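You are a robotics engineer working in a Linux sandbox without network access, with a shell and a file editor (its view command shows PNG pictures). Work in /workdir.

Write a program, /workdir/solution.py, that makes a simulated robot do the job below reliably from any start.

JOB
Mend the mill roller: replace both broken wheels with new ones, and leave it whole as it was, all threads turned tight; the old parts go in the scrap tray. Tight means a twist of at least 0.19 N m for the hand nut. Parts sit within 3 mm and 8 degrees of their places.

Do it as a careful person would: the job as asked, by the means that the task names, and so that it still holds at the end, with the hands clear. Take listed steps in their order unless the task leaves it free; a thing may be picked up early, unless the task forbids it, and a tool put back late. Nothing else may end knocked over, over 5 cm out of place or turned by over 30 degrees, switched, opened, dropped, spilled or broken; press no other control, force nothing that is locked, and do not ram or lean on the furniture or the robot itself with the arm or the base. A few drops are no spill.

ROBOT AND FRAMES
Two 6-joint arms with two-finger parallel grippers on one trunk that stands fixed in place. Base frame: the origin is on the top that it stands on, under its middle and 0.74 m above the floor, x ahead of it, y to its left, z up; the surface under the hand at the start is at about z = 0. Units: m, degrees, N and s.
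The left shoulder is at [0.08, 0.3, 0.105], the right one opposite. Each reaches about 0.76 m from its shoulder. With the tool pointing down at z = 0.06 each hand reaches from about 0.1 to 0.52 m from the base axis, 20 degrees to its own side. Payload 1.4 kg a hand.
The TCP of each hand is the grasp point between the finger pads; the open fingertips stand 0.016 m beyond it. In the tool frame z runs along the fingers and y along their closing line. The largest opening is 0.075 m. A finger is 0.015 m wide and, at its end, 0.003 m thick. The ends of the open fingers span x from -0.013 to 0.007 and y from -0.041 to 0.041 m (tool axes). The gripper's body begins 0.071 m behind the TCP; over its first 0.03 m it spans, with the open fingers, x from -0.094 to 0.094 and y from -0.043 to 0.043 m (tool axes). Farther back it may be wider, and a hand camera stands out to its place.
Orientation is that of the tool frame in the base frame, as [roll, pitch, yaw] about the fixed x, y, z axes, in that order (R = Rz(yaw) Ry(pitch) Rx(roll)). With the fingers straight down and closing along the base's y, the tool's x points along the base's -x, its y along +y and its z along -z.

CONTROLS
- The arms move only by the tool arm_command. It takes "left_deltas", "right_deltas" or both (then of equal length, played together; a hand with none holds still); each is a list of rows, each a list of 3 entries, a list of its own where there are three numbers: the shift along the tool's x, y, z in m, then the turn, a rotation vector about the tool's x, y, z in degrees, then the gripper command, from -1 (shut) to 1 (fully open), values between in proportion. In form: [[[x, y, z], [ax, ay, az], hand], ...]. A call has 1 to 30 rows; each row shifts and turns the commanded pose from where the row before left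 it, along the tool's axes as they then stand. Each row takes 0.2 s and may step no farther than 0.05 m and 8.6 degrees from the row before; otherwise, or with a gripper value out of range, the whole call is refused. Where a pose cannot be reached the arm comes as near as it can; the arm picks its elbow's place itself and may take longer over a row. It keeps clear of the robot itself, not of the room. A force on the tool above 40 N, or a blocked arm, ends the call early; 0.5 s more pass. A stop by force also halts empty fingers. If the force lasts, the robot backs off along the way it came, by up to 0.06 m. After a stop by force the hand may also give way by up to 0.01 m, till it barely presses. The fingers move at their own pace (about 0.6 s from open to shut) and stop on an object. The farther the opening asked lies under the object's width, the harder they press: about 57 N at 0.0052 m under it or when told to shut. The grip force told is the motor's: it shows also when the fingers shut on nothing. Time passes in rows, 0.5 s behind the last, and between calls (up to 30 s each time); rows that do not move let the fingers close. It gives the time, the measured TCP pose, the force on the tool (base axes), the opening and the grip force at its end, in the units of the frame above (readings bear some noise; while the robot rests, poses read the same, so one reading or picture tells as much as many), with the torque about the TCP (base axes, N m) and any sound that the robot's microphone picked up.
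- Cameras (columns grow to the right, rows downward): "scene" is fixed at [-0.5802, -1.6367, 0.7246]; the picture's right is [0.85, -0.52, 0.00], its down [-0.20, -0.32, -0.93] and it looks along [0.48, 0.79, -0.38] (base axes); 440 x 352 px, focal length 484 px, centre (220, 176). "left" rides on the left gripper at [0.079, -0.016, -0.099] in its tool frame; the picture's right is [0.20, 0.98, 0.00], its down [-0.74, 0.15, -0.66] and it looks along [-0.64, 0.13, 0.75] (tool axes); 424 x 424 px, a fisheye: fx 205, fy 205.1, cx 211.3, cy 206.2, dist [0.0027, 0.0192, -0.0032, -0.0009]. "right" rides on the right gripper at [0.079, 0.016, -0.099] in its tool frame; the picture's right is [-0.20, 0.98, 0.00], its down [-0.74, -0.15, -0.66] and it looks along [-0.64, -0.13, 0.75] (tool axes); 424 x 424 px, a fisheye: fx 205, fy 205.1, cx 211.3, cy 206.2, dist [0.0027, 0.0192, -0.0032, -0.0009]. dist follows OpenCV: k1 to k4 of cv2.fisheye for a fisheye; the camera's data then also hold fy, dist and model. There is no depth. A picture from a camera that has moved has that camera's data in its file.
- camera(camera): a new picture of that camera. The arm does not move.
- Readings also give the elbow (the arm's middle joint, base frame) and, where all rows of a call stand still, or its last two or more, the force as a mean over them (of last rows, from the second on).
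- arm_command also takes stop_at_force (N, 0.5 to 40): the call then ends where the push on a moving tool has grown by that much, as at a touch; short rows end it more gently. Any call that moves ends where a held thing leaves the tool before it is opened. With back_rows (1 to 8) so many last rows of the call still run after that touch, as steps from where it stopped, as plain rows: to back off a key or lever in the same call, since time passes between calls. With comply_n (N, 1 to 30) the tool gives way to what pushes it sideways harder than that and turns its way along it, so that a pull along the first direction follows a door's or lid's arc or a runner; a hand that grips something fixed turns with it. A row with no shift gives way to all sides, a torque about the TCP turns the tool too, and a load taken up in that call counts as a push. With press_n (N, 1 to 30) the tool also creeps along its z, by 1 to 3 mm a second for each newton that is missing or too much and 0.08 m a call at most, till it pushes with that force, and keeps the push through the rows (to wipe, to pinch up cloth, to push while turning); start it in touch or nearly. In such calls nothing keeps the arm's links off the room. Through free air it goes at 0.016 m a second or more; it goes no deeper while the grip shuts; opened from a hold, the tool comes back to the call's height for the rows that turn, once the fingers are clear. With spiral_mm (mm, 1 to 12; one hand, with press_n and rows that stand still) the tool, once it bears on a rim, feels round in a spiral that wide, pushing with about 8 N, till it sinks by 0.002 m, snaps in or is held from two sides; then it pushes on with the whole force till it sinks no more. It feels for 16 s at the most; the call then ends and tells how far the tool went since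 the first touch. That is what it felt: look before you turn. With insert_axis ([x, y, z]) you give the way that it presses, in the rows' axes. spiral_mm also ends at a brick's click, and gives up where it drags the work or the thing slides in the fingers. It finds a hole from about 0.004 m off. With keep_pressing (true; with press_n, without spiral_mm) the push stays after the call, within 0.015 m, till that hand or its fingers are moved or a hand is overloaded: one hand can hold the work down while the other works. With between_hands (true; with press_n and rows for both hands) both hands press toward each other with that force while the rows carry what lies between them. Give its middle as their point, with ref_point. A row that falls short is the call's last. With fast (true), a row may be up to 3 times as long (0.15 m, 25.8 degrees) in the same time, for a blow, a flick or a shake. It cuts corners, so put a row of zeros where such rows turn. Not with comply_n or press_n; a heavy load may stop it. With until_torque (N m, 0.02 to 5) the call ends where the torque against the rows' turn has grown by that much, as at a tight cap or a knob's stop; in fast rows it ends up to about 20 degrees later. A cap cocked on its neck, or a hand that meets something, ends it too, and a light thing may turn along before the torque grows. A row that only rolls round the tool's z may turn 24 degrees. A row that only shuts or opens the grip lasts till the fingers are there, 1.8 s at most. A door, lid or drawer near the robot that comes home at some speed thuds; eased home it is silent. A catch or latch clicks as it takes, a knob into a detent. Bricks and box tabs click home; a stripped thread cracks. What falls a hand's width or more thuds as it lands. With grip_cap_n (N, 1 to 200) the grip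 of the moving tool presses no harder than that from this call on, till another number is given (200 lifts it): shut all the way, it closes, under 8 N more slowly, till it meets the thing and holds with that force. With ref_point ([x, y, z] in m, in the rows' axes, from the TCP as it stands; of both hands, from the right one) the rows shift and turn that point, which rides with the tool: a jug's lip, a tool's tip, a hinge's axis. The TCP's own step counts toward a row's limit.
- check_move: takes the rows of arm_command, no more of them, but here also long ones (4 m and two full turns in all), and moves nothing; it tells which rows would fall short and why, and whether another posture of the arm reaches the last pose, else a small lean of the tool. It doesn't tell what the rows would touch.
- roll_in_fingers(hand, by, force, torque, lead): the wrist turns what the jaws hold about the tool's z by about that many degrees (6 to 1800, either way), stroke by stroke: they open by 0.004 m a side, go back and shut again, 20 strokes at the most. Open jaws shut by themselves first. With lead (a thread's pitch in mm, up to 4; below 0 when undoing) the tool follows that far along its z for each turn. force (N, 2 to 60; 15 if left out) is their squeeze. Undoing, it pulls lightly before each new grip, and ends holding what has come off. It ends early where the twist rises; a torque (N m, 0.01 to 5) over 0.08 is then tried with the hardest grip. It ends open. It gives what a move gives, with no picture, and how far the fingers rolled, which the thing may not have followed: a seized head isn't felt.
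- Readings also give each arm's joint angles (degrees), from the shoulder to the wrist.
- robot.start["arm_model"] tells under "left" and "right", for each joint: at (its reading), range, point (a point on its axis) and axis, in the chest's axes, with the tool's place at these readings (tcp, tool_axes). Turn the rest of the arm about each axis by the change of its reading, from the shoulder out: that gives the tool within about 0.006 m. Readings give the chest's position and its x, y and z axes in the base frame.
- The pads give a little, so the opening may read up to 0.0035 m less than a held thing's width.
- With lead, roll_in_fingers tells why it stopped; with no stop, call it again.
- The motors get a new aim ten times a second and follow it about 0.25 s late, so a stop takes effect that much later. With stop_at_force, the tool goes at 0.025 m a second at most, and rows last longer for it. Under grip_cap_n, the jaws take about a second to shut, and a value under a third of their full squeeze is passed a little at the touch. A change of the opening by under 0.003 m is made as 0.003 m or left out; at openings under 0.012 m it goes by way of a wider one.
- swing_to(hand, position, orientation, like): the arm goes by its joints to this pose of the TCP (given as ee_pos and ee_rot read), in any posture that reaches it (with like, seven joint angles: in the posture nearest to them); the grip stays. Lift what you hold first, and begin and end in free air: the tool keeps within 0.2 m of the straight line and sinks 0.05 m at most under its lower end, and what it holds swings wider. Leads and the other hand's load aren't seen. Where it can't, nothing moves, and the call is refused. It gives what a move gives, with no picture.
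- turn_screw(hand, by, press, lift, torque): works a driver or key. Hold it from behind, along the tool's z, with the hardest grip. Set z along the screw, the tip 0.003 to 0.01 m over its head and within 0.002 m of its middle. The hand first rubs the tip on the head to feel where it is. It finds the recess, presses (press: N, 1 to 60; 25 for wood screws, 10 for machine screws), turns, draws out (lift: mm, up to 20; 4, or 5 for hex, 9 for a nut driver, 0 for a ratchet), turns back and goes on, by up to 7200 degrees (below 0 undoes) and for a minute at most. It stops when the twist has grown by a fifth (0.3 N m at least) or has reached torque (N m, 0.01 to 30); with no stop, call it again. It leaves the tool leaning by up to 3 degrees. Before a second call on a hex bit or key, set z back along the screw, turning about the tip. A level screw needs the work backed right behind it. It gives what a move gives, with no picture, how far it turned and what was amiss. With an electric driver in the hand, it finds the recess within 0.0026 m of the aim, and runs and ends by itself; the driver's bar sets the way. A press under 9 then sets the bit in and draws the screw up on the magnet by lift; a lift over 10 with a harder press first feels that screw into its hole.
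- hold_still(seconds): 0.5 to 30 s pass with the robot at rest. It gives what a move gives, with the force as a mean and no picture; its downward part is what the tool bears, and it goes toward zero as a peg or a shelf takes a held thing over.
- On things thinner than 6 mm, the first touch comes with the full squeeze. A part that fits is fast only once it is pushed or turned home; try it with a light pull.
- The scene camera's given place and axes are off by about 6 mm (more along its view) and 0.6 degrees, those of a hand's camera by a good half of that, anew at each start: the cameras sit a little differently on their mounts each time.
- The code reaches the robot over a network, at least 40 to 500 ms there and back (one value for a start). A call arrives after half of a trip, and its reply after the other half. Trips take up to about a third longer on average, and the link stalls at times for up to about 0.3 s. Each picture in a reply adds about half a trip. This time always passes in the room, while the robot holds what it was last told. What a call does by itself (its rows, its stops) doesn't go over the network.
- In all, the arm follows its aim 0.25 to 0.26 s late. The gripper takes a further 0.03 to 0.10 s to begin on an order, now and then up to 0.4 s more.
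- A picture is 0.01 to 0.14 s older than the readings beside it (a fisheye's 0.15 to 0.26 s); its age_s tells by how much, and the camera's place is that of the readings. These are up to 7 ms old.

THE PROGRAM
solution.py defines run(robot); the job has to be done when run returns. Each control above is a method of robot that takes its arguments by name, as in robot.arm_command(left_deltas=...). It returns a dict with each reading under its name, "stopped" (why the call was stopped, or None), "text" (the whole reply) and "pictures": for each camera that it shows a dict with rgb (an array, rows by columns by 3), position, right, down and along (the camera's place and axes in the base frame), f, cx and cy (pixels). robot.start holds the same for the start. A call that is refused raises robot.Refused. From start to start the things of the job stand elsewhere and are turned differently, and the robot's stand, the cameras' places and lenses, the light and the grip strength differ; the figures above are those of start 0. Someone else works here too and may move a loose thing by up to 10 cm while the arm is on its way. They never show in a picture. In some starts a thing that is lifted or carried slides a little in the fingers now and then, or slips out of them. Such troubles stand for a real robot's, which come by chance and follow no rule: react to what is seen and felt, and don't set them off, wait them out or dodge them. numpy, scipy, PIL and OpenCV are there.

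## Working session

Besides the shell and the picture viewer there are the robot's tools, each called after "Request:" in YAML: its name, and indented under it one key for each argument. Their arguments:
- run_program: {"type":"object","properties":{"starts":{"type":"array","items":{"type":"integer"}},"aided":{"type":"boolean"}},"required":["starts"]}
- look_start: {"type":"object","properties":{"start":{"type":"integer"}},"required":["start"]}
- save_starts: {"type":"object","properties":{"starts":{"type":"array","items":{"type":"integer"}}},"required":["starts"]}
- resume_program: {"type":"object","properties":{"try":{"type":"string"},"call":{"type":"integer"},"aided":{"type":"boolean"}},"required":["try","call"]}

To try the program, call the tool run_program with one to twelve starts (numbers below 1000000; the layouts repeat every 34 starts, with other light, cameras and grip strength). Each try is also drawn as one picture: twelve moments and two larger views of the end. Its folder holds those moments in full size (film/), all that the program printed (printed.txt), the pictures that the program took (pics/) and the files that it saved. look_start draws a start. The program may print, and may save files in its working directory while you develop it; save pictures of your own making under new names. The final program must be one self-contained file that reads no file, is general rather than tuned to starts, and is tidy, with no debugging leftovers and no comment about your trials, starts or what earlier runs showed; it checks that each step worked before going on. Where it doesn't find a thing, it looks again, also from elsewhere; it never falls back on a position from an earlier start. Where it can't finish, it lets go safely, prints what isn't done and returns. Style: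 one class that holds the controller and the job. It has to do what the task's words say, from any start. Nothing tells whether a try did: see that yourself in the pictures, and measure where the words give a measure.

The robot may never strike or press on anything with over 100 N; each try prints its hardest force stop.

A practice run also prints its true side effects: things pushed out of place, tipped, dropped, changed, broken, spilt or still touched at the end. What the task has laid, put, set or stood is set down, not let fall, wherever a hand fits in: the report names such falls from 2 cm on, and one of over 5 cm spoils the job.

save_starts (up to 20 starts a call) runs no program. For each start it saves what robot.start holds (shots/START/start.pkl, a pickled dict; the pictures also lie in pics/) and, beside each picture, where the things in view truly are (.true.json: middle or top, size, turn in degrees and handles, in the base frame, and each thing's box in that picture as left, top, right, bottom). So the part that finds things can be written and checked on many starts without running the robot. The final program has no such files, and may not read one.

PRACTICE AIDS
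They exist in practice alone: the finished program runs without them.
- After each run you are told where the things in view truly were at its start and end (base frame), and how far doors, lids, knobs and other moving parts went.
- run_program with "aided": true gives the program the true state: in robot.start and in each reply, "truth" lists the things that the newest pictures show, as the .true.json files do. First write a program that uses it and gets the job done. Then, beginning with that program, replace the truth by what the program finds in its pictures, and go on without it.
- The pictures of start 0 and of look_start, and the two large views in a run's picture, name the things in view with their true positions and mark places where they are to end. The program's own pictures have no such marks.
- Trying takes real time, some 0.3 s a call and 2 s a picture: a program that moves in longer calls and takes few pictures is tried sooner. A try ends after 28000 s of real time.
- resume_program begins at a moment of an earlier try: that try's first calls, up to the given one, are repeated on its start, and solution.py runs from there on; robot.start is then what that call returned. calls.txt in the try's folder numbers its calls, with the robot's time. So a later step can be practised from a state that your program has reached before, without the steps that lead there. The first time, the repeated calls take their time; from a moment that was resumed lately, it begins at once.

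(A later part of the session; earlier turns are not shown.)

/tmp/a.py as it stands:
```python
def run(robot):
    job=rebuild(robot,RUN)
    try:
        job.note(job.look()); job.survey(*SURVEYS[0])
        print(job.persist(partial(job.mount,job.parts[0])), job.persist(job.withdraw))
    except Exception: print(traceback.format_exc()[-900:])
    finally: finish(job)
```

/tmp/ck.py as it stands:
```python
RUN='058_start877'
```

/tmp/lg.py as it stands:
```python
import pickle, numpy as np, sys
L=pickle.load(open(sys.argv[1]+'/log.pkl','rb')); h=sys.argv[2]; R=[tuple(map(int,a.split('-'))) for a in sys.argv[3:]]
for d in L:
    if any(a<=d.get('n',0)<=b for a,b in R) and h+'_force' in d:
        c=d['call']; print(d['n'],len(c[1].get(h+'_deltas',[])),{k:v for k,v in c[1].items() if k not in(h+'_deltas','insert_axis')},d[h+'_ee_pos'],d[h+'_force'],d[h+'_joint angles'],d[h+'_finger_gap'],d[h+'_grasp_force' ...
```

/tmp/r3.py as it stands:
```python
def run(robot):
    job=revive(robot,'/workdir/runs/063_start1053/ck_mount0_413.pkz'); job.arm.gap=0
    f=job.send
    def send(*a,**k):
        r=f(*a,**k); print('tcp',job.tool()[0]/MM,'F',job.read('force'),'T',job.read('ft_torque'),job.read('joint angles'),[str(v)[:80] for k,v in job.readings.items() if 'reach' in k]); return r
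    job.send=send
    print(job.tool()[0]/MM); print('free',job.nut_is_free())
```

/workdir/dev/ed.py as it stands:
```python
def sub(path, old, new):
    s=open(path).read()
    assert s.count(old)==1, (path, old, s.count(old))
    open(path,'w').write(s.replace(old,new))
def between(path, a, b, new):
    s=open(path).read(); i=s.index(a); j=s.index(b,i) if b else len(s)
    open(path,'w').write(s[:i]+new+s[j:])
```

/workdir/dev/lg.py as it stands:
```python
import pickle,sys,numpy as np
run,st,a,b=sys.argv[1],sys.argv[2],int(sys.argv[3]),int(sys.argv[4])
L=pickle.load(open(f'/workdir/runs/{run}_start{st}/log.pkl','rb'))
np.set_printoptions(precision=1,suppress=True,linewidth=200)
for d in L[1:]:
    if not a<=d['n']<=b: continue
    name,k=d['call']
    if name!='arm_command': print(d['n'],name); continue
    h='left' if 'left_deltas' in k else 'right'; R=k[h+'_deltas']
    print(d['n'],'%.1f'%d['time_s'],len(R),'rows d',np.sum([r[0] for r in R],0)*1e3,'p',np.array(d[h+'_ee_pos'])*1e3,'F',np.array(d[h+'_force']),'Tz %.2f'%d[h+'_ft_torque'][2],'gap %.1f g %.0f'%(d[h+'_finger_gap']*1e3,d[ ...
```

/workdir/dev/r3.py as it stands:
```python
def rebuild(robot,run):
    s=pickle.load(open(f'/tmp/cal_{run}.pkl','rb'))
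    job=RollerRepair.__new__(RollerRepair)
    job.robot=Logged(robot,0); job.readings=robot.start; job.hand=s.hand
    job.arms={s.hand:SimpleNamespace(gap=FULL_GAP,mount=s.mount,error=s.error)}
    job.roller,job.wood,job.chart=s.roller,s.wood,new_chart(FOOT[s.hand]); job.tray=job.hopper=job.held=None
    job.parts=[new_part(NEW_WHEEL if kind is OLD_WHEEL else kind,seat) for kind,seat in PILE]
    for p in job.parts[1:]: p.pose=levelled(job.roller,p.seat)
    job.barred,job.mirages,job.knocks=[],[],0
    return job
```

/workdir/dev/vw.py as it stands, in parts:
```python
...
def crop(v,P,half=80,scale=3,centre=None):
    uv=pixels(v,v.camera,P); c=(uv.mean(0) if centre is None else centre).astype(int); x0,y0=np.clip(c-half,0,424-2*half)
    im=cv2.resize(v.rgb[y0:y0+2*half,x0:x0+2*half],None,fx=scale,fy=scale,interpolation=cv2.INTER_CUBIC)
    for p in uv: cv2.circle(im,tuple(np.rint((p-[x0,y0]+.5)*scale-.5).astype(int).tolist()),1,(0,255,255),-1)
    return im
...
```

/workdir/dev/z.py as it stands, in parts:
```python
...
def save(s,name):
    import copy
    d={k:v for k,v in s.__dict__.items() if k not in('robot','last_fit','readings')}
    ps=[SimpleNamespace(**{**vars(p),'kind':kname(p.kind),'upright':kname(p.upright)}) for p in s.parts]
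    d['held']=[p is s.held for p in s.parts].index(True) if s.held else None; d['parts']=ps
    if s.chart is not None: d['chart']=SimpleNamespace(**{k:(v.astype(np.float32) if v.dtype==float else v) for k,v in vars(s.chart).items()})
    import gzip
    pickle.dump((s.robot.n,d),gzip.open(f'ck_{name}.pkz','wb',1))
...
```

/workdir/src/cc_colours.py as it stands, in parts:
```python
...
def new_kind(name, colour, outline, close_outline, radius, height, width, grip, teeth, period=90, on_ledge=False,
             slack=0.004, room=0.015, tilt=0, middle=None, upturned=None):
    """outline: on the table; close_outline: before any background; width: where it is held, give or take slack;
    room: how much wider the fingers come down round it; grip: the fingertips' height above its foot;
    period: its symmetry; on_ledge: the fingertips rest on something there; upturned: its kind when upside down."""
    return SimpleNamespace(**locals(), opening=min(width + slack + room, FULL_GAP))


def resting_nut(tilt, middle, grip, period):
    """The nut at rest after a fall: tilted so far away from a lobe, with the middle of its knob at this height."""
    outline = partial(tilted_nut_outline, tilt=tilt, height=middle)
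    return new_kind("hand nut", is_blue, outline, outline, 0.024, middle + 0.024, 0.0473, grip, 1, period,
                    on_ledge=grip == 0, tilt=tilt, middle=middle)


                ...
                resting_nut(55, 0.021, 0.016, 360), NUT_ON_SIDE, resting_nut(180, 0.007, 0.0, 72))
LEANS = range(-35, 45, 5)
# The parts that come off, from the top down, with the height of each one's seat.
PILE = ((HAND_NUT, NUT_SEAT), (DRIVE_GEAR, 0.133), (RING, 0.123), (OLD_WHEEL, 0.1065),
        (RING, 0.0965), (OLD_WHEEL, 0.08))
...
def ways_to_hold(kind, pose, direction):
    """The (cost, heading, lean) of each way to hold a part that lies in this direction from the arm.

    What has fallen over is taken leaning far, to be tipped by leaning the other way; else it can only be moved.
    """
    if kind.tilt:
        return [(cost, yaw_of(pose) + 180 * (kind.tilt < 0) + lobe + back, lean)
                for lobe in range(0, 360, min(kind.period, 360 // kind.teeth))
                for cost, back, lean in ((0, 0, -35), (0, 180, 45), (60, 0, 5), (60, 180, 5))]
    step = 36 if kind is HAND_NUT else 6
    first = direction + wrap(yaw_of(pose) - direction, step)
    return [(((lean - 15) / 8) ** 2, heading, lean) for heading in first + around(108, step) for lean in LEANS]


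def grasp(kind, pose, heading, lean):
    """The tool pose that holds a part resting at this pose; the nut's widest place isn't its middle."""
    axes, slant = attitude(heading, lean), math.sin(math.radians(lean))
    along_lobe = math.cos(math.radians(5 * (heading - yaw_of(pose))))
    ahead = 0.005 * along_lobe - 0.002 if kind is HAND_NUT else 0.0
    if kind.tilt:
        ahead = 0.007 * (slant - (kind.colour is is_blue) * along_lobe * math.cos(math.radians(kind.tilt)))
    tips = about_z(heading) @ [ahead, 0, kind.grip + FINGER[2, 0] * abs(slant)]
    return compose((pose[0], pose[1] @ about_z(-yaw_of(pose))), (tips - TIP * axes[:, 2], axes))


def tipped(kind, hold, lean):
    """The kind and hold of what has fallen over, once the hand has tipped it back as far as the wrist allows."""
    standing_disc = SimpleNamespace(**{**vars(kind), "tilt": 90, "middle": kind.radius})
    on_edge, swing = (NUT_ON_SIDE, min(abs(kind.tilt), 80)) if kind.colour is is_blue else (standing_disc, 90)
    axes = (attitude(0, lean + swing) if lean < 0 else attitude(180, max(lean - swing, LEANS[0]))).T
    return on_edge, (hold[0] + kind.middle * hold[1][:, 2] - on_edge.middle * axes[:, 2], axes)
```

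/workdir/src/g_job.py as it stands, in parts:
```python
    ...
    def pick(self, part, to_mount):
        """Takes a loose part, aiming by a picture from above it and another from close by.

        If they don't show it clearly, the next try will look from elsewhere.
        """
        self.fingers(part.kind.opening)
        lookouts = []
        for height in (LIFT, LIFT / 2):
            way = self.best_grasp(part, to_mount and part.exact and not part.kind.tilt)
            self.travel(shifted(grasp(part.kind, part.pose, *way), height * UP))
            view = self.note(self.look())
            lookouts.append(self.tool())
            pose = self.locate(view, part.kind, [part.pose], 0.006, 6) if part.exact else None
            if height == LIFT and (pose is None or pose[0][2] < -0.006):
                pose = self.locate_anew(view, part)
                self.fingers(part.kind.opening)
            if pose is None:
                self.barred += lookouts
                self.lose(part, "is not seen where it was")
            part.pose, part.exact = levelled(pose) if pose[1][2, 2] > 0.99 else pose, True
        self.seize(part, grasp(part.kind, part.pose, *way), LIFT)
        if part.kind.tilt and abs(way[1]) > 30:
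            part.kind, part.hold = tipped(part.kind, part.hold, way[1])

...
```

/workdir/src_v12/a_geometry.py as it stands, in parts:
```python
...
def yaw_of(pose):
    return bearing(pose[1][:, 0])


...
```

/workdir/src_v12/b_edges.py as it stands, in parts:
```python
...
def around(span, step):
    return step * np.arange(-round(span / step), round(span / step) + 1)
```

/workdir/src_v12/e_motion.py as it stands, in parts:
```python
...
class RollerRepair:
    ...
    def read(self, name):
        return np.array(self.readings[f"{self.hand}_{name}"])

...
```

```bash
cd /workdir && python3 - <<'E'
exec(open('dev/ed.py').read())
f='src/cc_colours.py'
sub(f,'''        return [(cost, yaw_of(pose) + 180 * (kind.tilt < 0) + lobe + back, lean)
                for lobe in range(0, 360, min(kind.period, 360 // kind.teeth))
                for cost, back, lean in ((0, 0, -35), (0, 180, 45), (60, 0, 5), (60, 180, 5))]
''','''        tipping = [(0, back, lean) for back, lean in zip((0, 180), TIPPING_LEANS)]
        moving = [(55 + abs(aside) + lean, back + aside, lean)
                  for back in (0, 180) for aside in (0, -30, 30) for lean in (5, 40)]
        return [(cost, yaw_of(pose) + 180 * (kind.tilt < 0) + lobe + heading, lean)
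                for lobe in range(0, 360, min(kind.period, 360 // kind.teeth))
                for cost, heading, lean in tipping + moving]
''')
sub(f,'''LEANS = range(-35, 45, 5)
''','''LEANS = range(-35, 45, 5)
TIPPING_LEANS = (-35, 45)
''')
sub(f,'math.radians(5 * (heading - yaw_of(pose)))','math.radians(360 / kind.period * (heading - yaw_of(pose)))')
sub(f,'max(lean - swing, LEANS[0])','max(lean - swing, TIPPING_LEANS[0])')
sub('src/g_job.py','if part.kind.tilt and abs(way[1]) > 30:','if part.kind.tilt and way[1] in TIPPING_LEANS:')
E
./mk.sh dev/z.py dev/r3.py /tmp/ck.py /tmp/a.py
```

```text
(no output)
```

Request:
resume_program:
  try: "058_start877"
  call: 434

```text
start 877: the program ran to its end; ended at 1300 s after 264 calls; force stops 0; side effects: none; picture: runs/078_start877/film.png
truly, at the start (base frame, m): crusher wheel middle [0.225, -0.15, 0.034], turned -90.0 degrees; spacer middle [0.225, -0.15, 0.048], turned -90.0 degrees; crusher wheel middle [0.225, -0.15, 0.061], turned -90.0 degrees; spacer middle [0.225, -0.15, 0.075], turned -90.0 degrees; crusher wheel middle [0.013, -0.12, 0.009], turned 15.0 degrees; spacer middle [0.225, -0.15, 0.101], turned -90.0 degrees; crusher wheel middle [0.347, 0.052, 0.009], turned -173.0 degrees; spacer middle [0.225, -0.15, 0.128], turned -90.0 degrees; drive gear middle [0.225, -0.15, 0.141], turned -90.0 degrees; hand nut middle [0.223, -0.15, 0.163], turned -90.0 degrees; broken wheel middle [0.225, -0.15, 0.088], turned -90.0 degrees; broken wheel middle [0.225, -0.15, 0.115], turned -90.0 degrees; apple mill hopper middle [0.5, 0.29, 0.072], turned -82.0 degrees; leaflet middle [0.506, -0.4, 0.133], turned -85.0 degrees; scrap tray middle [0.19, -0.45, 0.015], turned -90.0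 degrees
truly, at the end (base frame, m): crusher wheel middle [0.225, -0.15, 0.034], turned -90.0 degrees; spacer middle [0.225, -0.15, 0.048], turned -90.0 degrees; crusher wheel middle [0.225, -0.15, 0.061], turned -90.0 degrees; spacer middle [0.225, -0.15, 0.075], turned -90.0 degrees; crusher wheel middle [0.225, -0.15, 0.088], turned -91.0 degrees; spacer middle [0.225, -0.15, 0.101], turned -89.0 degrees; crusher wheel middle [0.225, -0.15, 0.115], turned 180.0 degrees; spacer middle [0.225, -0.15, 0.128], turned -90.0 degrees; drive gear middle [0.225, -0.15, 0.141], turned -92.0 degrees; hand nut middle [0.594, -0.05, 0.017], turned 52.0 degrees; broken wheel middle [0.196, -0.414, 0.013], turned 156.0 degrees; scrap top [0.19, -0.45, 0.004], turned -90.0 degrees; scrap tray middle [0.19, -0.45, 0.015], turned -90.0 degrees; apple mill hopper middle [0.5, 0.29, 0.072], turned -82.0 degrees; leaflet middle [0.506, -0.4, 0.133], turned -85.0 degrees
Trying again: the hand nut was missed by the fingers
Trying again: the hand nut can't be reached
Trying again: the hand nut can't be reached
Trying again: the hand nut can't be reached
Trying again: the hand nut can't be reached
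Trying again: the hand nut is not seen where it was
Trying again: the hand nut can't be reached
Trying again: the hand nut can't be reached
Trying again: the hand nut can't be reached
Trying again: the hand nut can't be reached
Trying again: the hand nut can't be reached
Trying again: the hand nut can't be reached
False True
```

```bash
cd /workdir && for r in runs/078_start877; do sed '/HELD/q' $r/trace.txt | cut -c1-150 | head -40; tail -1 $r/trace.txt; done
```

```text
  15  768s survey tray (193.1 -452.6 0.0|90.0 t0.0)
  15  768s == mount hand nut 0
  16  769s find hand nut (602.4 -44.5 12.0|0.0 t0.0)
  17  770s grasp hand nut roll -25 lean 40
  19  774s examine#0 hand nut 55 exp (598.7 -50.5 0.0|-97.3 t0.0) got (598.6 -50.5 -0.6|-97.4 t1.1) share 0.69 good 75 
  20  779s grasp hand nut roll 28 lean 40
  22  782s examine#1 hand nut 55 exp (598.6 -50.5 -0.6|-97.4 t0.0) got (599.8 -50.2 -0.9|-99.8 t1.5) share 0.77 good 77 
  29  792s TROUBLE the hand nut was missed by the fingers
  29  792s == mount hand nut 0
  32  799s find hand nut (597.5 -51.3 12.0|0.0 t0.0)
  33  801s grasp hand nut roll -25 lean 40
  35  804s examine#2 hand nut -46 exp (597.8 -58.0 0.0|110.8 t0.0) got (596.6 -58.0 0.8|111.3 t0.5) share 0.51 good 52 
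  36  810s TROUBLE the hand nut can't be reached
  36  810s == mount hand nut 0
  39  816s find hand nut (597.5 -51.3 12.0|0.0 t0.0)
  40  818s grasp hand nut roll -25 lean 40
  42  821s examine#3 hand nut -46 exp (598.7 -59.0 0.0|108.2 t0.0) got (599.5 -58.8 0.3|109.9 t2.9) share 0.52 good 58 
  43  827s TROUBLE the hand nut can't be reached
  43  827s == mount hand nut 0
  46  831s find hand nut (601.4 -51.4 12.0|0.0 t0.0)
  47  833s grasp hand nut roll -25 lean 40
  49  836s examine#4 hand nut -46 exp (599.0 -58.1 0.0|111.5 t0.0) got (599.0 -58.1 -0.8|111.7 t1.7) share 0.61 good 62 
  50  842s TROUBLE the hand nut can't be reached
  50  842s == mount hand nut 0
  53  848s find hand nut (601.3 -51.3 12.0|0.0 t0.0)
  54  850s grasp hand nut roll -25 lean 40
  56  854s examine#5 hand nut -46 exp (598.5 -58.5 0.0|109.0 t0.0) got (598.8 -58.5 -0.9|109.2 t1.3) share 0.63 good 64 
  57  859s TROUBLE the hand nut can't be reached
  57  859s == mount hand nut 0
  60  864s find hand nut (601.4 -51.3 12.0|0.0 t0.0)
  61  865s grasp hand nut roll -25 lean 40
  63  871s examine#6 hand nut 55 exp (595.9 -57.6 0.0|-61.1 t0.0) got (595.4 -58.5 1.9|-65.6 t0.9) share 0.34 good 41 REJECT
  64  877s TROUBLE the hand nut is not seen where it was
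  64  877s == mount hand nut 0
  81  909s survey tray (193.0 -452.6 0.0|90.0 t0.0)
  93  934s survey tray (191.2 -450.4 0.0|90.0 t0.0)
  93  934s find hand nut (598.7 -52.2 12.0|0.0 t0.0)
  94  936s grasp hand nut roll 11 lean 35
  96  941s examine#7 hand nut 55 exp (598.5 -60.9 0.0|-61.3 t0.0) got (598.6 -60.9 -0.2|-61.5 t0.9) share 0.68 good 76 
  97  947s TROUBLE the hand nut can't be reached
 262 1293s TROUBLE the hand nut can't be reached
```

```bash
cd /workdir && python3 /tmp/lg.py runs/078_start877 right 22-30; ls runs/078_start877/pics | grep png | sed -n 9,16p | tr '\n' ' '; python3 - <<'E'
from PIL import Image; import glob
fs=sorted(glob.glob('/workdir/runs/078_start877/pics/*.png'))[9:13]
im=Image.new('RGB',(1600,400))
for i,f in enumerate(fs): im.paste(Image.open(f).crop((110,50,310,250)).resize((400,400),Image.LANCZOS),(400*i,0))
im.save('/workdir/pics/m.png')
E
```

```text
23 4 {} [0.5949, -0.0467, 0.0283] [-5.4, -1.8, -1.1] [21.0, 55.2, 0.0, 51.2, 38.6, 69.0, -21.4] 0.066 0.0  
24 2 {} [0.5962, -0.0468, 0.0285] [-2.9, 0.0, -1.0] [20.9, 55.4, 0.0, 50.8, 38.6, 68.7, -21.6] 0.066 0.1  
25 2 {} [0.5965, -0.0465, 0.0297] [6.0, 2.3, 0.5] [20.9, 55.4, 0.0, 50.7, 38.6, 68.7, -21.9] 0.066 0.1  
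26 2 {} [0.5967, -0.047, 0.0299] [0.1, 0.1, -1.6] [20.9, 55.3, 0.0, 50.7, 38.7, 68.7, -21.9] 0.066 0.1  
27 2 {'grip_cap_n': 40} [0.5969, -0.0467, 0.0316] [-3.5, -1.3, -0.7] [20.9, 55.2, 0.0, 50.6, 38.7, 68.9, -21.8] 0.0362 35.7  
28 2 {'grip_cap_n': 200} [0.5982, -0.0467, 0.0335] [-5.2, -1.4, -1.1] [20.9, 55.3, 0.0, 50.2, 38.9, 68.9, -21.8] 0.0661 0.1  
29 7 {} [0.5955, -0.047, 0.0907] [-7.2, -3.5, -0.9] [21.0, 56.7, 0.0, 34.3, 53.3, 68.9, -21.5] 0.0661 0.0  
30 2 {'grip_cap_n': 200} [0.5961, -0.0471, 0.0907] [-6.6, -2.2, -1.2] [20.9, 57.3, 0.0, 33.3, 53.9, 68.9, -21.6] 0.075 0.0  
501_right.png 505_right.png 508_right.png 519_right.png 522_right.png 526_right.png 529_right.png 534_right.png 
```

View /workdir/pics/m.png

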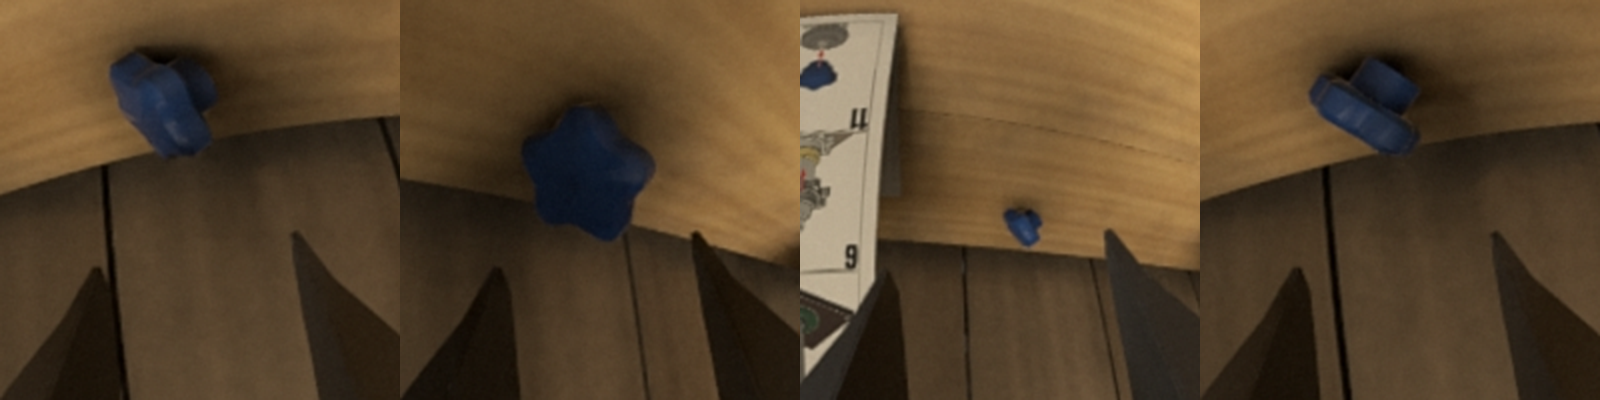

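```bash
cd /workdir && python3 - <<'E'
exec(open('dev/ed.py').read())
f='src/cc_colours.py'
sub(f,'for aside in (0, -30, 30)','for aside in around(60, 30)')
sub(f,'''0.024, middle + 0.024, 0.0473, grip, 1, period,
                    on_ledge=grip == 0, tilt=tilt, middle=middle)''','''0.024, middle + 0.024, 0.039, grip, 1, period,
                    on_ledge=grip == 0, slack=0.0123, tilt=tilt, middle=middle)''')
E
./mk.sh dev/z.py dev/r3.py /tmp/ck.py /tmp/a.py
```

```text
(no output)
```

Request:
resume_program:
  try: "058_start877"
  call: 434

```text
start 877: the program ran to its end; ended at 1218 s after 232 calls; force stops 0; side effects: none; picture: runs/079_start877/film.png
truly, at the start (base frame, m): crusher wheel middle [0.225, -0.15, 0.034], turned -90.0 degrees; spacer middle [0.225, -0.15, 0.048], turned -90.0 degrees; crusher wheel middle [0.225, -0.15, 0.061], turned -90.0 degrees; spacer middle [0.225, -0.15, 0.075], turned -90.0 degrees; crusher wheel middle [0.013, -0.12, 0.009], turned 15.0 degrees; spacer middle [0.225, -0.15, 0.101], turned -90.0 degrees; crusher wheel middle [0.347, 0.052, 0.009], turned -173.0 degrees; spacer middle [0.225, -0.15, 0.128], turned -90.0 degrees; drive gear middle [0.225, -0.15, 0.141], turned -90.0 degrees; hand nut middle [0.223, -0.15, 0.163], turned -90.0 degrees; broken wheel middle [0.225, -0.15, 0.088], turned -90.0 degrees; broken wheel middle [0.225, -0.15, 0.115], turned -90.0 degrees; apple mill hopper middle [0.5, 0.29, 0.072], turned -82.0 degrees; leaflet middle [0.506, -0.4, 0.133], turned -85.0 degrees; scrap tray middle [0.19, -0.45, 0.015], turned -90.0 degrees
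truly, at the end (base frame, m): crusher wheel middle [0.225, -0.15, 0.034], turned -90.0 degrees; spacer middle [0.225, -0.15, 0.048], turned -90.0 degrees; crusher wheel middle [0.225, -0.15, 0.061], turned -90.0 degrees; spacer middle [0.225, -0.15, 0.075], turned -90.0 degrees; crusher wheel middle [0.225, -0.15, 0.088], turned -91.0 degrees; spacer middle [0.225, -0.15, 0.101], turned -89.0 degrees; crusher wheel middle [0.225, -0.15, 0.115], turned 180.0 degrees; spacer middle [0.225, -0.15, 0.128], turned -90.0 degrees; drive gear middle [0.225, -0.15, 0.141], turned -92.0 degrees; hand nut middle [0.224, -0.149, 0.163], turned -129.0 degrees; broken wheel middle [0.196, -0.414, 0.013], turned 156.0 degrees; scrap top [0.19, -0.45, 0.004], turned -90.0 degrees; scrap tray middle [0.19, -0.45, 0.015], turned -90.0 degrees; apple mill hopper middle [0.5, 0.29, 0.072], turned -82.0 degrees; leaflet middle [0.506, -0.4, 0.133], turned -85.0 degrees
True True
```

Request:
resume_program:
  try: "078_start877"
  call: 466

```text
start 877: the program ran to its end; ended at 1333 s after 263 calls; force stops 0; side effects: none; picture: runs/080_start877/film.png
truly, at the start (base frame, m): crusher wheel middle [0.225, -0.15, 0.034], turned -90.0 degrees; spacer middle [0.225, -0.15, 0.048], turned -90.0 degrees; crusher wheel middle [0.225, -0.15, 0.061], turned -90.0 degrees; spacer middle [0.225, -0.15, 0.075], turned -90.0 degrees; crusher wheel middle [0.013, -0.12, 0.009], turned 15.0 degrees; spacer middle [0.225, -0.15, 0.101], turned -90.0 degrees; crusher wheel middle [0.347, 0.052, 0.009], turned -173.0 degrees; spacer middle [0.225, -0.15, 0.128], turned -90.0 degrees; drive gear middle [0.225, -0.15, 0.141], turned -90.0 degrees; hand nut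 middle [0.223, -0.15, 0.163], turned -90.0 degrees; broken wheel middle [0.225, -0.15, 0.088], turned -90.0 degrees; broken wheel middle [0.225, -0.15, 0.115], turned -90.0 degrees; apple mill hopper middle [0.5, 0.29, 0.072], turned -82.0 degrees; leaflet middle [0.506, -0.4, 0.133], turned -85.0 degrees; scrap tray middle [0.19, -0.45, 0.015], turned -90.0 degrees
truly, at the end (base frame, m): crusher wheel middle [0.225, -0.15, 0.034], turned -90.0 degrees; spacer middle [0.225, -0.15, 0.048], turned -90.0 degrees; crusher wheel middle [0.225, -0.15, 0.061], turned -90.0 degrees; spacer middle [0.225, -0.15, 0.075], turned -90.0 degrees; crusher wheel middle [0.225, -0.15, 0.088], turned -91.0 degrees; spacer middle [0.225, -0.15, 0.101], turned -89.0 degrees; crusher wheel middle [0.225, -0.15, 0.115], turned 180.0 degrees; spacer middle [0.225, -0.15, 0.128], turned -90.0 degrees; drive gear middle [0.225, -0.15, 0.141], turned -92.0 degrees; hand nut middle [0.225, -0.148, 0.163], turned 165.0 degrees; broken wheel middle [0.196, -0.414, 0.013], turned 156.0 degrees; scrap top [0.19, -0.45, 0.004], turned -90.0 degrees; scrap tray middle [0.19, -0.45, 0.015], turned -90.0 degrees; apple mill hopper middle [0.5, 0.29, 0.072], turned -82.0 degrees; leaflet middle [0.506, -0.4, 0.133], turned -85.0 degrees
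Trying again: the hand nut was missed by the fingers
True True
```

```bash
cd /workdir && for r in runs/079_start877 runs/080_start877; do echo $r; sed '/HELD/q' $r/trace.txt | grep -v "==\|find\|survey" | cut -c1-150 | head -24; tail -1 $r/trace.txt; done
```

```text
runs/079_start877
  17  770s grasp hand nut roll -25 lean 40
  19  774s examine#0 hand nut 55 exp (598.4 -50.4 0.0|-96.5 t0.0) got (598.4 -50.4 -0.2|-96.4 t1.8) share 0.73 good 80 
  20  779s grasp hand nut roll -1 lean 40
  22  782s examine#1 hand nut 55 exp (598.4 -50.4 -0.2|-96.4 t0.0) got (598.7 -50.6 -1.0|-97.9 t0.5) share 0.70 good 65 
  27  789s take gap 26.8 at (598.7 -50.6 -1.0|-97.9 t0.0) hold [21.94 -0.   27.96]
  32  810s press (4,) {} (230.3 -6.9 -0.6|-146.8 t0.0) [-0.9  3.2  6. ]
  35  814s grasp hand nut roll -27 lean 15
  37  817s examine#2 hand nut 90 exp (240.9 -18.4 0.0|-115.9 t0.0) got (240.9 -18.4 -0.2|-116.1 t0.7) share 0.75 good 89 
  38  823s grasp hand nut roll 7 lean 5
  40  827s examine#3 hand nut 90 exp (240.9 -18.4 -0.2|-116.1 t0.0) got (242.0 -16.9 -0.0|-115.6 t0.5) share 0.78 good 81 
  45  833s take gap 47.3 at (242.0 -16.9 -0.0|-115.6 t0.0) hold [ 1.84  0.   33.82]
  51  857s press (4,) {} (177.0 19.5 -0.6|-24.6 t0.2) [0.  2.2 6.5]
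  54  861s grasp hand nut roll 14 lean 15
  56  864s examine#4 hand nut 90 exp (179.0 18.4 0.0|-24.8 t0.0) got (178.9 18.3 0.7|-24.7 t1.4) share 0.60 good 76 
  57  869s grasp hand nut roll 86 lean 45
  59  874s examine#5 hand nut 90 exp (178.9 18.3 0.7|-24.7 t0.0) got (179.0 17.8 1.4|-24.6 t1.1) share 0.87 good 96 
  64  881s take gap 47.5 at (179.0 17.8 1.4|-24.6 t0.0) hold [18.19 -0.   26.65]
  70  902s press (4,) {} (234.5 -7.4 1.1|-34.6 t1.7) [-1.7 -4.   4.7]
  73  905s grasp hand nut roll -22 lean 15
  75  910s examine#6 hand nut exp (233.1 -3.9 0.0|-33.1 t0.0) got (231.8 -4.4 -1.0|-68.4 t0.8) share 0.99 good 75 
  76  916s grasp hand nut roll -20 lean 15
  78  918s examine#7 hand nut exp (231.8 -4.4 -1.0|-68.4 t0.0) got (231.8 -3.8 -0.8|-67.8 t1.1) share 0.84 good 62 
  81  922s take gap 47.1 at (231.8 -3.8 -0.8|-67.8 t0.0) hold [-5.2  -0.   21.96]
  84  928s examine#8 hand nut HELD (224.3 -154.0 170.3|-60.4 t0.1) got (225.9 -152.7 169.7|-60.5 t1.9) share 0.81 good 52 
 227 1211s turn -3 (226.4 -154.1 149.6|67.3 t0.0) T 0.80 [ 3.1 -1.1  1.6] 
runs/080_start877
  17  827s grasp hand nut roll -25 lean 40
  19  831s examine#0 hand nut 55 exp (596.9 -59.9 0.0|-62.1 t0.0) got (597.5 -59.4 -1.8|-60.7 t3.3) share 0.60 good 72 
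  20  837s grasp hand nut roll -25 lean 40
  22  839s examine#1 hand nut 55 exp (597.5 -59.4 -1.8|-60.7 t0.0) got (601.6 -61.1 -0.5|-60.4 t0.6) share 0.57 good 63 
  29  850s TROUBLE the hand nut was missed by the fingers
  33  858s grasp hand nut roll -24 lean 40
  35  862s examine#2 hand nut 90 exp (590.5 -68.2 0.0|-88.0 t0.0) got (589.9 -68.3 -0.6|-89.2 t0.4) share 0.53 good 59 
  36  868s grasp hand nut roll 7 lean 40
  38  871s examine#3 hand nut 90 exp (589.9 -68.3 -0.6|-89.2 t0.0) got (590.5 -70.4 0.8|-86.0 t0.7) share 0.59 good 65 
  43  879s take gap 27.1 at (590.5 -70.4 0.8|-86.0 t0.0) hold [16.02 -0.   28.44]
  49  900s press (4,) {} (230.5 -5.1 0.5|-141.7 t0.6) [-0.5  0.   4. ]
  52  904s grasp hand nut roll -22 lean 15
  54  908s examine#4 hand nut 90 exp (234.5 -13.0 0.0|-114.6 t0.0) got (234.5 -13.0 0.0|-114.4 t0.9) share 0.78 good 84 
  55  914s grasp hand nut roll 7 lean 5
  57  917s examine#5 hand nut 90 exp (234.5 -13.0 0.0|-114.4 t0.0) got (234.1 -11.1 0.3|-114.3 t0.7) share 0.79 good 74 
  62  924s take gap 47.1 at (234.1 -11.1 0.3|-114.3 t0.0) hold [ 2.06 -0.   31.45]
  67  947s press (4,) {} (153.9 48.3 -0.2|-19.7 t0.1) [0.2 2.9 7.2]
  70  951s grasp hand nut roll 13 lean 15
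  72  954s examine#6 hand nut 90 exp (155.2 48.2 0.0|-18.5 t0.0) got (155.2 48.1 0.4|-18.8 t0.9) share 0.61 good 76 
  73  960s grasp hand nut roll 87 lean 45
  75  965s examine#7 hand nut 90 exp (155.2 48.1 0.4|-18.8 t0.0) got (155.3 47.0 1.4|-20.6 t0.5) share 0.92 good 83 
  78  969s take gap 47.3 at (155.3 47.0 1.4|-20.6 t0.0) hold [16.65  0.   25.55]
  84  990s press (4,) {} (234.2 -8.5 -1.2|-34.6 t1.8) [-0.7  0.3  3.9]
  87  993s grasp hand nut roll -22 lean 15
 258 1325s turn -3 (226.3 -154.2 149.4|1.4 t0.0) T 0.64 [-2.3 -0.5 -0.1] 
```

```bash
cd /workdir && python3 /tmp/lg.py runs/080_start877 right 27-27; python3 - <<'E'
exec(open('dev/ed.py').read())
f='src/cc_colours.py'
between(f,'def resting_nut(','UPTURNED_WHEEL =','''def resting_nut(tilt, middle, grip, period):
    """The nut at rest after a fall: tilted so far away from a lobe, with the middle of its knob at this height.

    It may turn in the fingers as they shut, so any width from its height to its breadth will do.
    """
    outline = partial(tilted_nut_outline, tilt=tilt, height=middle)
    return new_kind("hand nut", is_blue, outline, outline, 0.024, middle + 0.024, 0.038, grip, 1, period,
                    on_ledge=grip == 0, slack=0.0133, tilt=tilt, middle=middle)


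''')
E
sed -n '/^def ways_to_hold/,$p' src/cc_colours.py; cat src/*.py > solution.py; python3 dev/lint.py solution.py; md5sum solution.py; wc -l solution.py; rm -rf src_v13; cp -r src src_v13; python3 -c "print([(68000+l,(68000+l)%34) for l in (1,2,3)])"
```

```text
27 2 {'grip_cap_n': 40} [0.5985, -0.0579, 0.0357] [4.9, 3.5, 4.2] [27.3, 51.0, 0.0, 57.7, 33.9, 107.7, 25.7] 0.0154 36.5  
def ways_to_hold(kind, pose, direction):
    """The (cost, heading, lean) of each way to hold a part that lies in this direction from the arm.

    What has fallen over is taken leaning far, to be tipped by leaning the other way; else it can only be moved.
    """
    if kind.tilt:
        tipping = [(0, back, lean) for back, lean in zip((0, 180), TIPPING_LEANS)]
        moving = [(55 + abs(aside) + lean, back + aside, lean)
                  for back in (0, 180) for aside in around(60, 30) for lean in (5, 40)]
        return [(cost, yaw_of(pose) + 180 * (kind.tilt < 0) + lobe + heading, lean)
                for lobe in range(0, 360, min(kind.period, 360 // kind.teeth))
                for cost, heading, lean in tipping + moving]
    step = 36 if kind is HAND_NUT else 6
    first = direction + wrap(yaw_of(pose) - direction, step)
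    return [(((lean - 15) / 8) ** 2, heading, lean) for heading in first + around(108, step) for lean in LEANS]


def grasp(kind, pose, heading, lean):
    """The tool pose that holds a part resting at this pose; the nut's widest place isn't its middle."""
    axes, slant = attitude(heading, lean), math.sin(math.radians(lean))
    along_lobe = math.cos(math.radians(360 / kind.period * (heading - yaw_of(pose))))
    ahead = 0.005 * along_lobe - 0.002 if kind is HAND_NUT else 0.0
    if kind.tilt:
        ahead = 0.007 * (slant - (kind.colour is is_blue) * along_lobe * math.cos(math.radians(kind.tilt)))
    tips = about_z(heading) @ [ahead, 0, kind.grip + FINGER[2, 0] * abs(slant)]
    return compose((pose[0], pose[1] @ about_z(-yaw_of(pose))), (tips - TIP * axes[:, 2], axes))


def tipped(kind, hold, lean):
    """The kind and hold of what has fallen over, once the hand has tipped it back as far as the wrist allows."""
    standing_disc = SimpleNamespace(**{**vars(kind), "tilt": 90, "middle": kind.radius})
    on_edge, swing = (NUT_ON_SIDE, min(abs(kind.tilt), 80)) if kind.colour is is_blue else (standing_disc, 90)
    axes = (attitude(0, lean + swing) if lean < 0 else attitude(180, max(lean - swing, TIPPING_LEANS[0]))).T
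    return on_edge, (hold[0] + kind.middle * hold[1][:, 2] - on_edge.middle * axes[:, 2], axes)
unused: ['__init__']
dups: []
unused in finger_outline {'eye'}
unused in upturned_wheel_outline {'eye'}
unused in broken_wheel_outline {'eye'}
1926 lines; long: []
[]
ffe2961ef8659a2e8bbdd4760daf412b  solution.py
1925 solution.py
[(68001, 1), (68002, 2), (68003, 3)]
```

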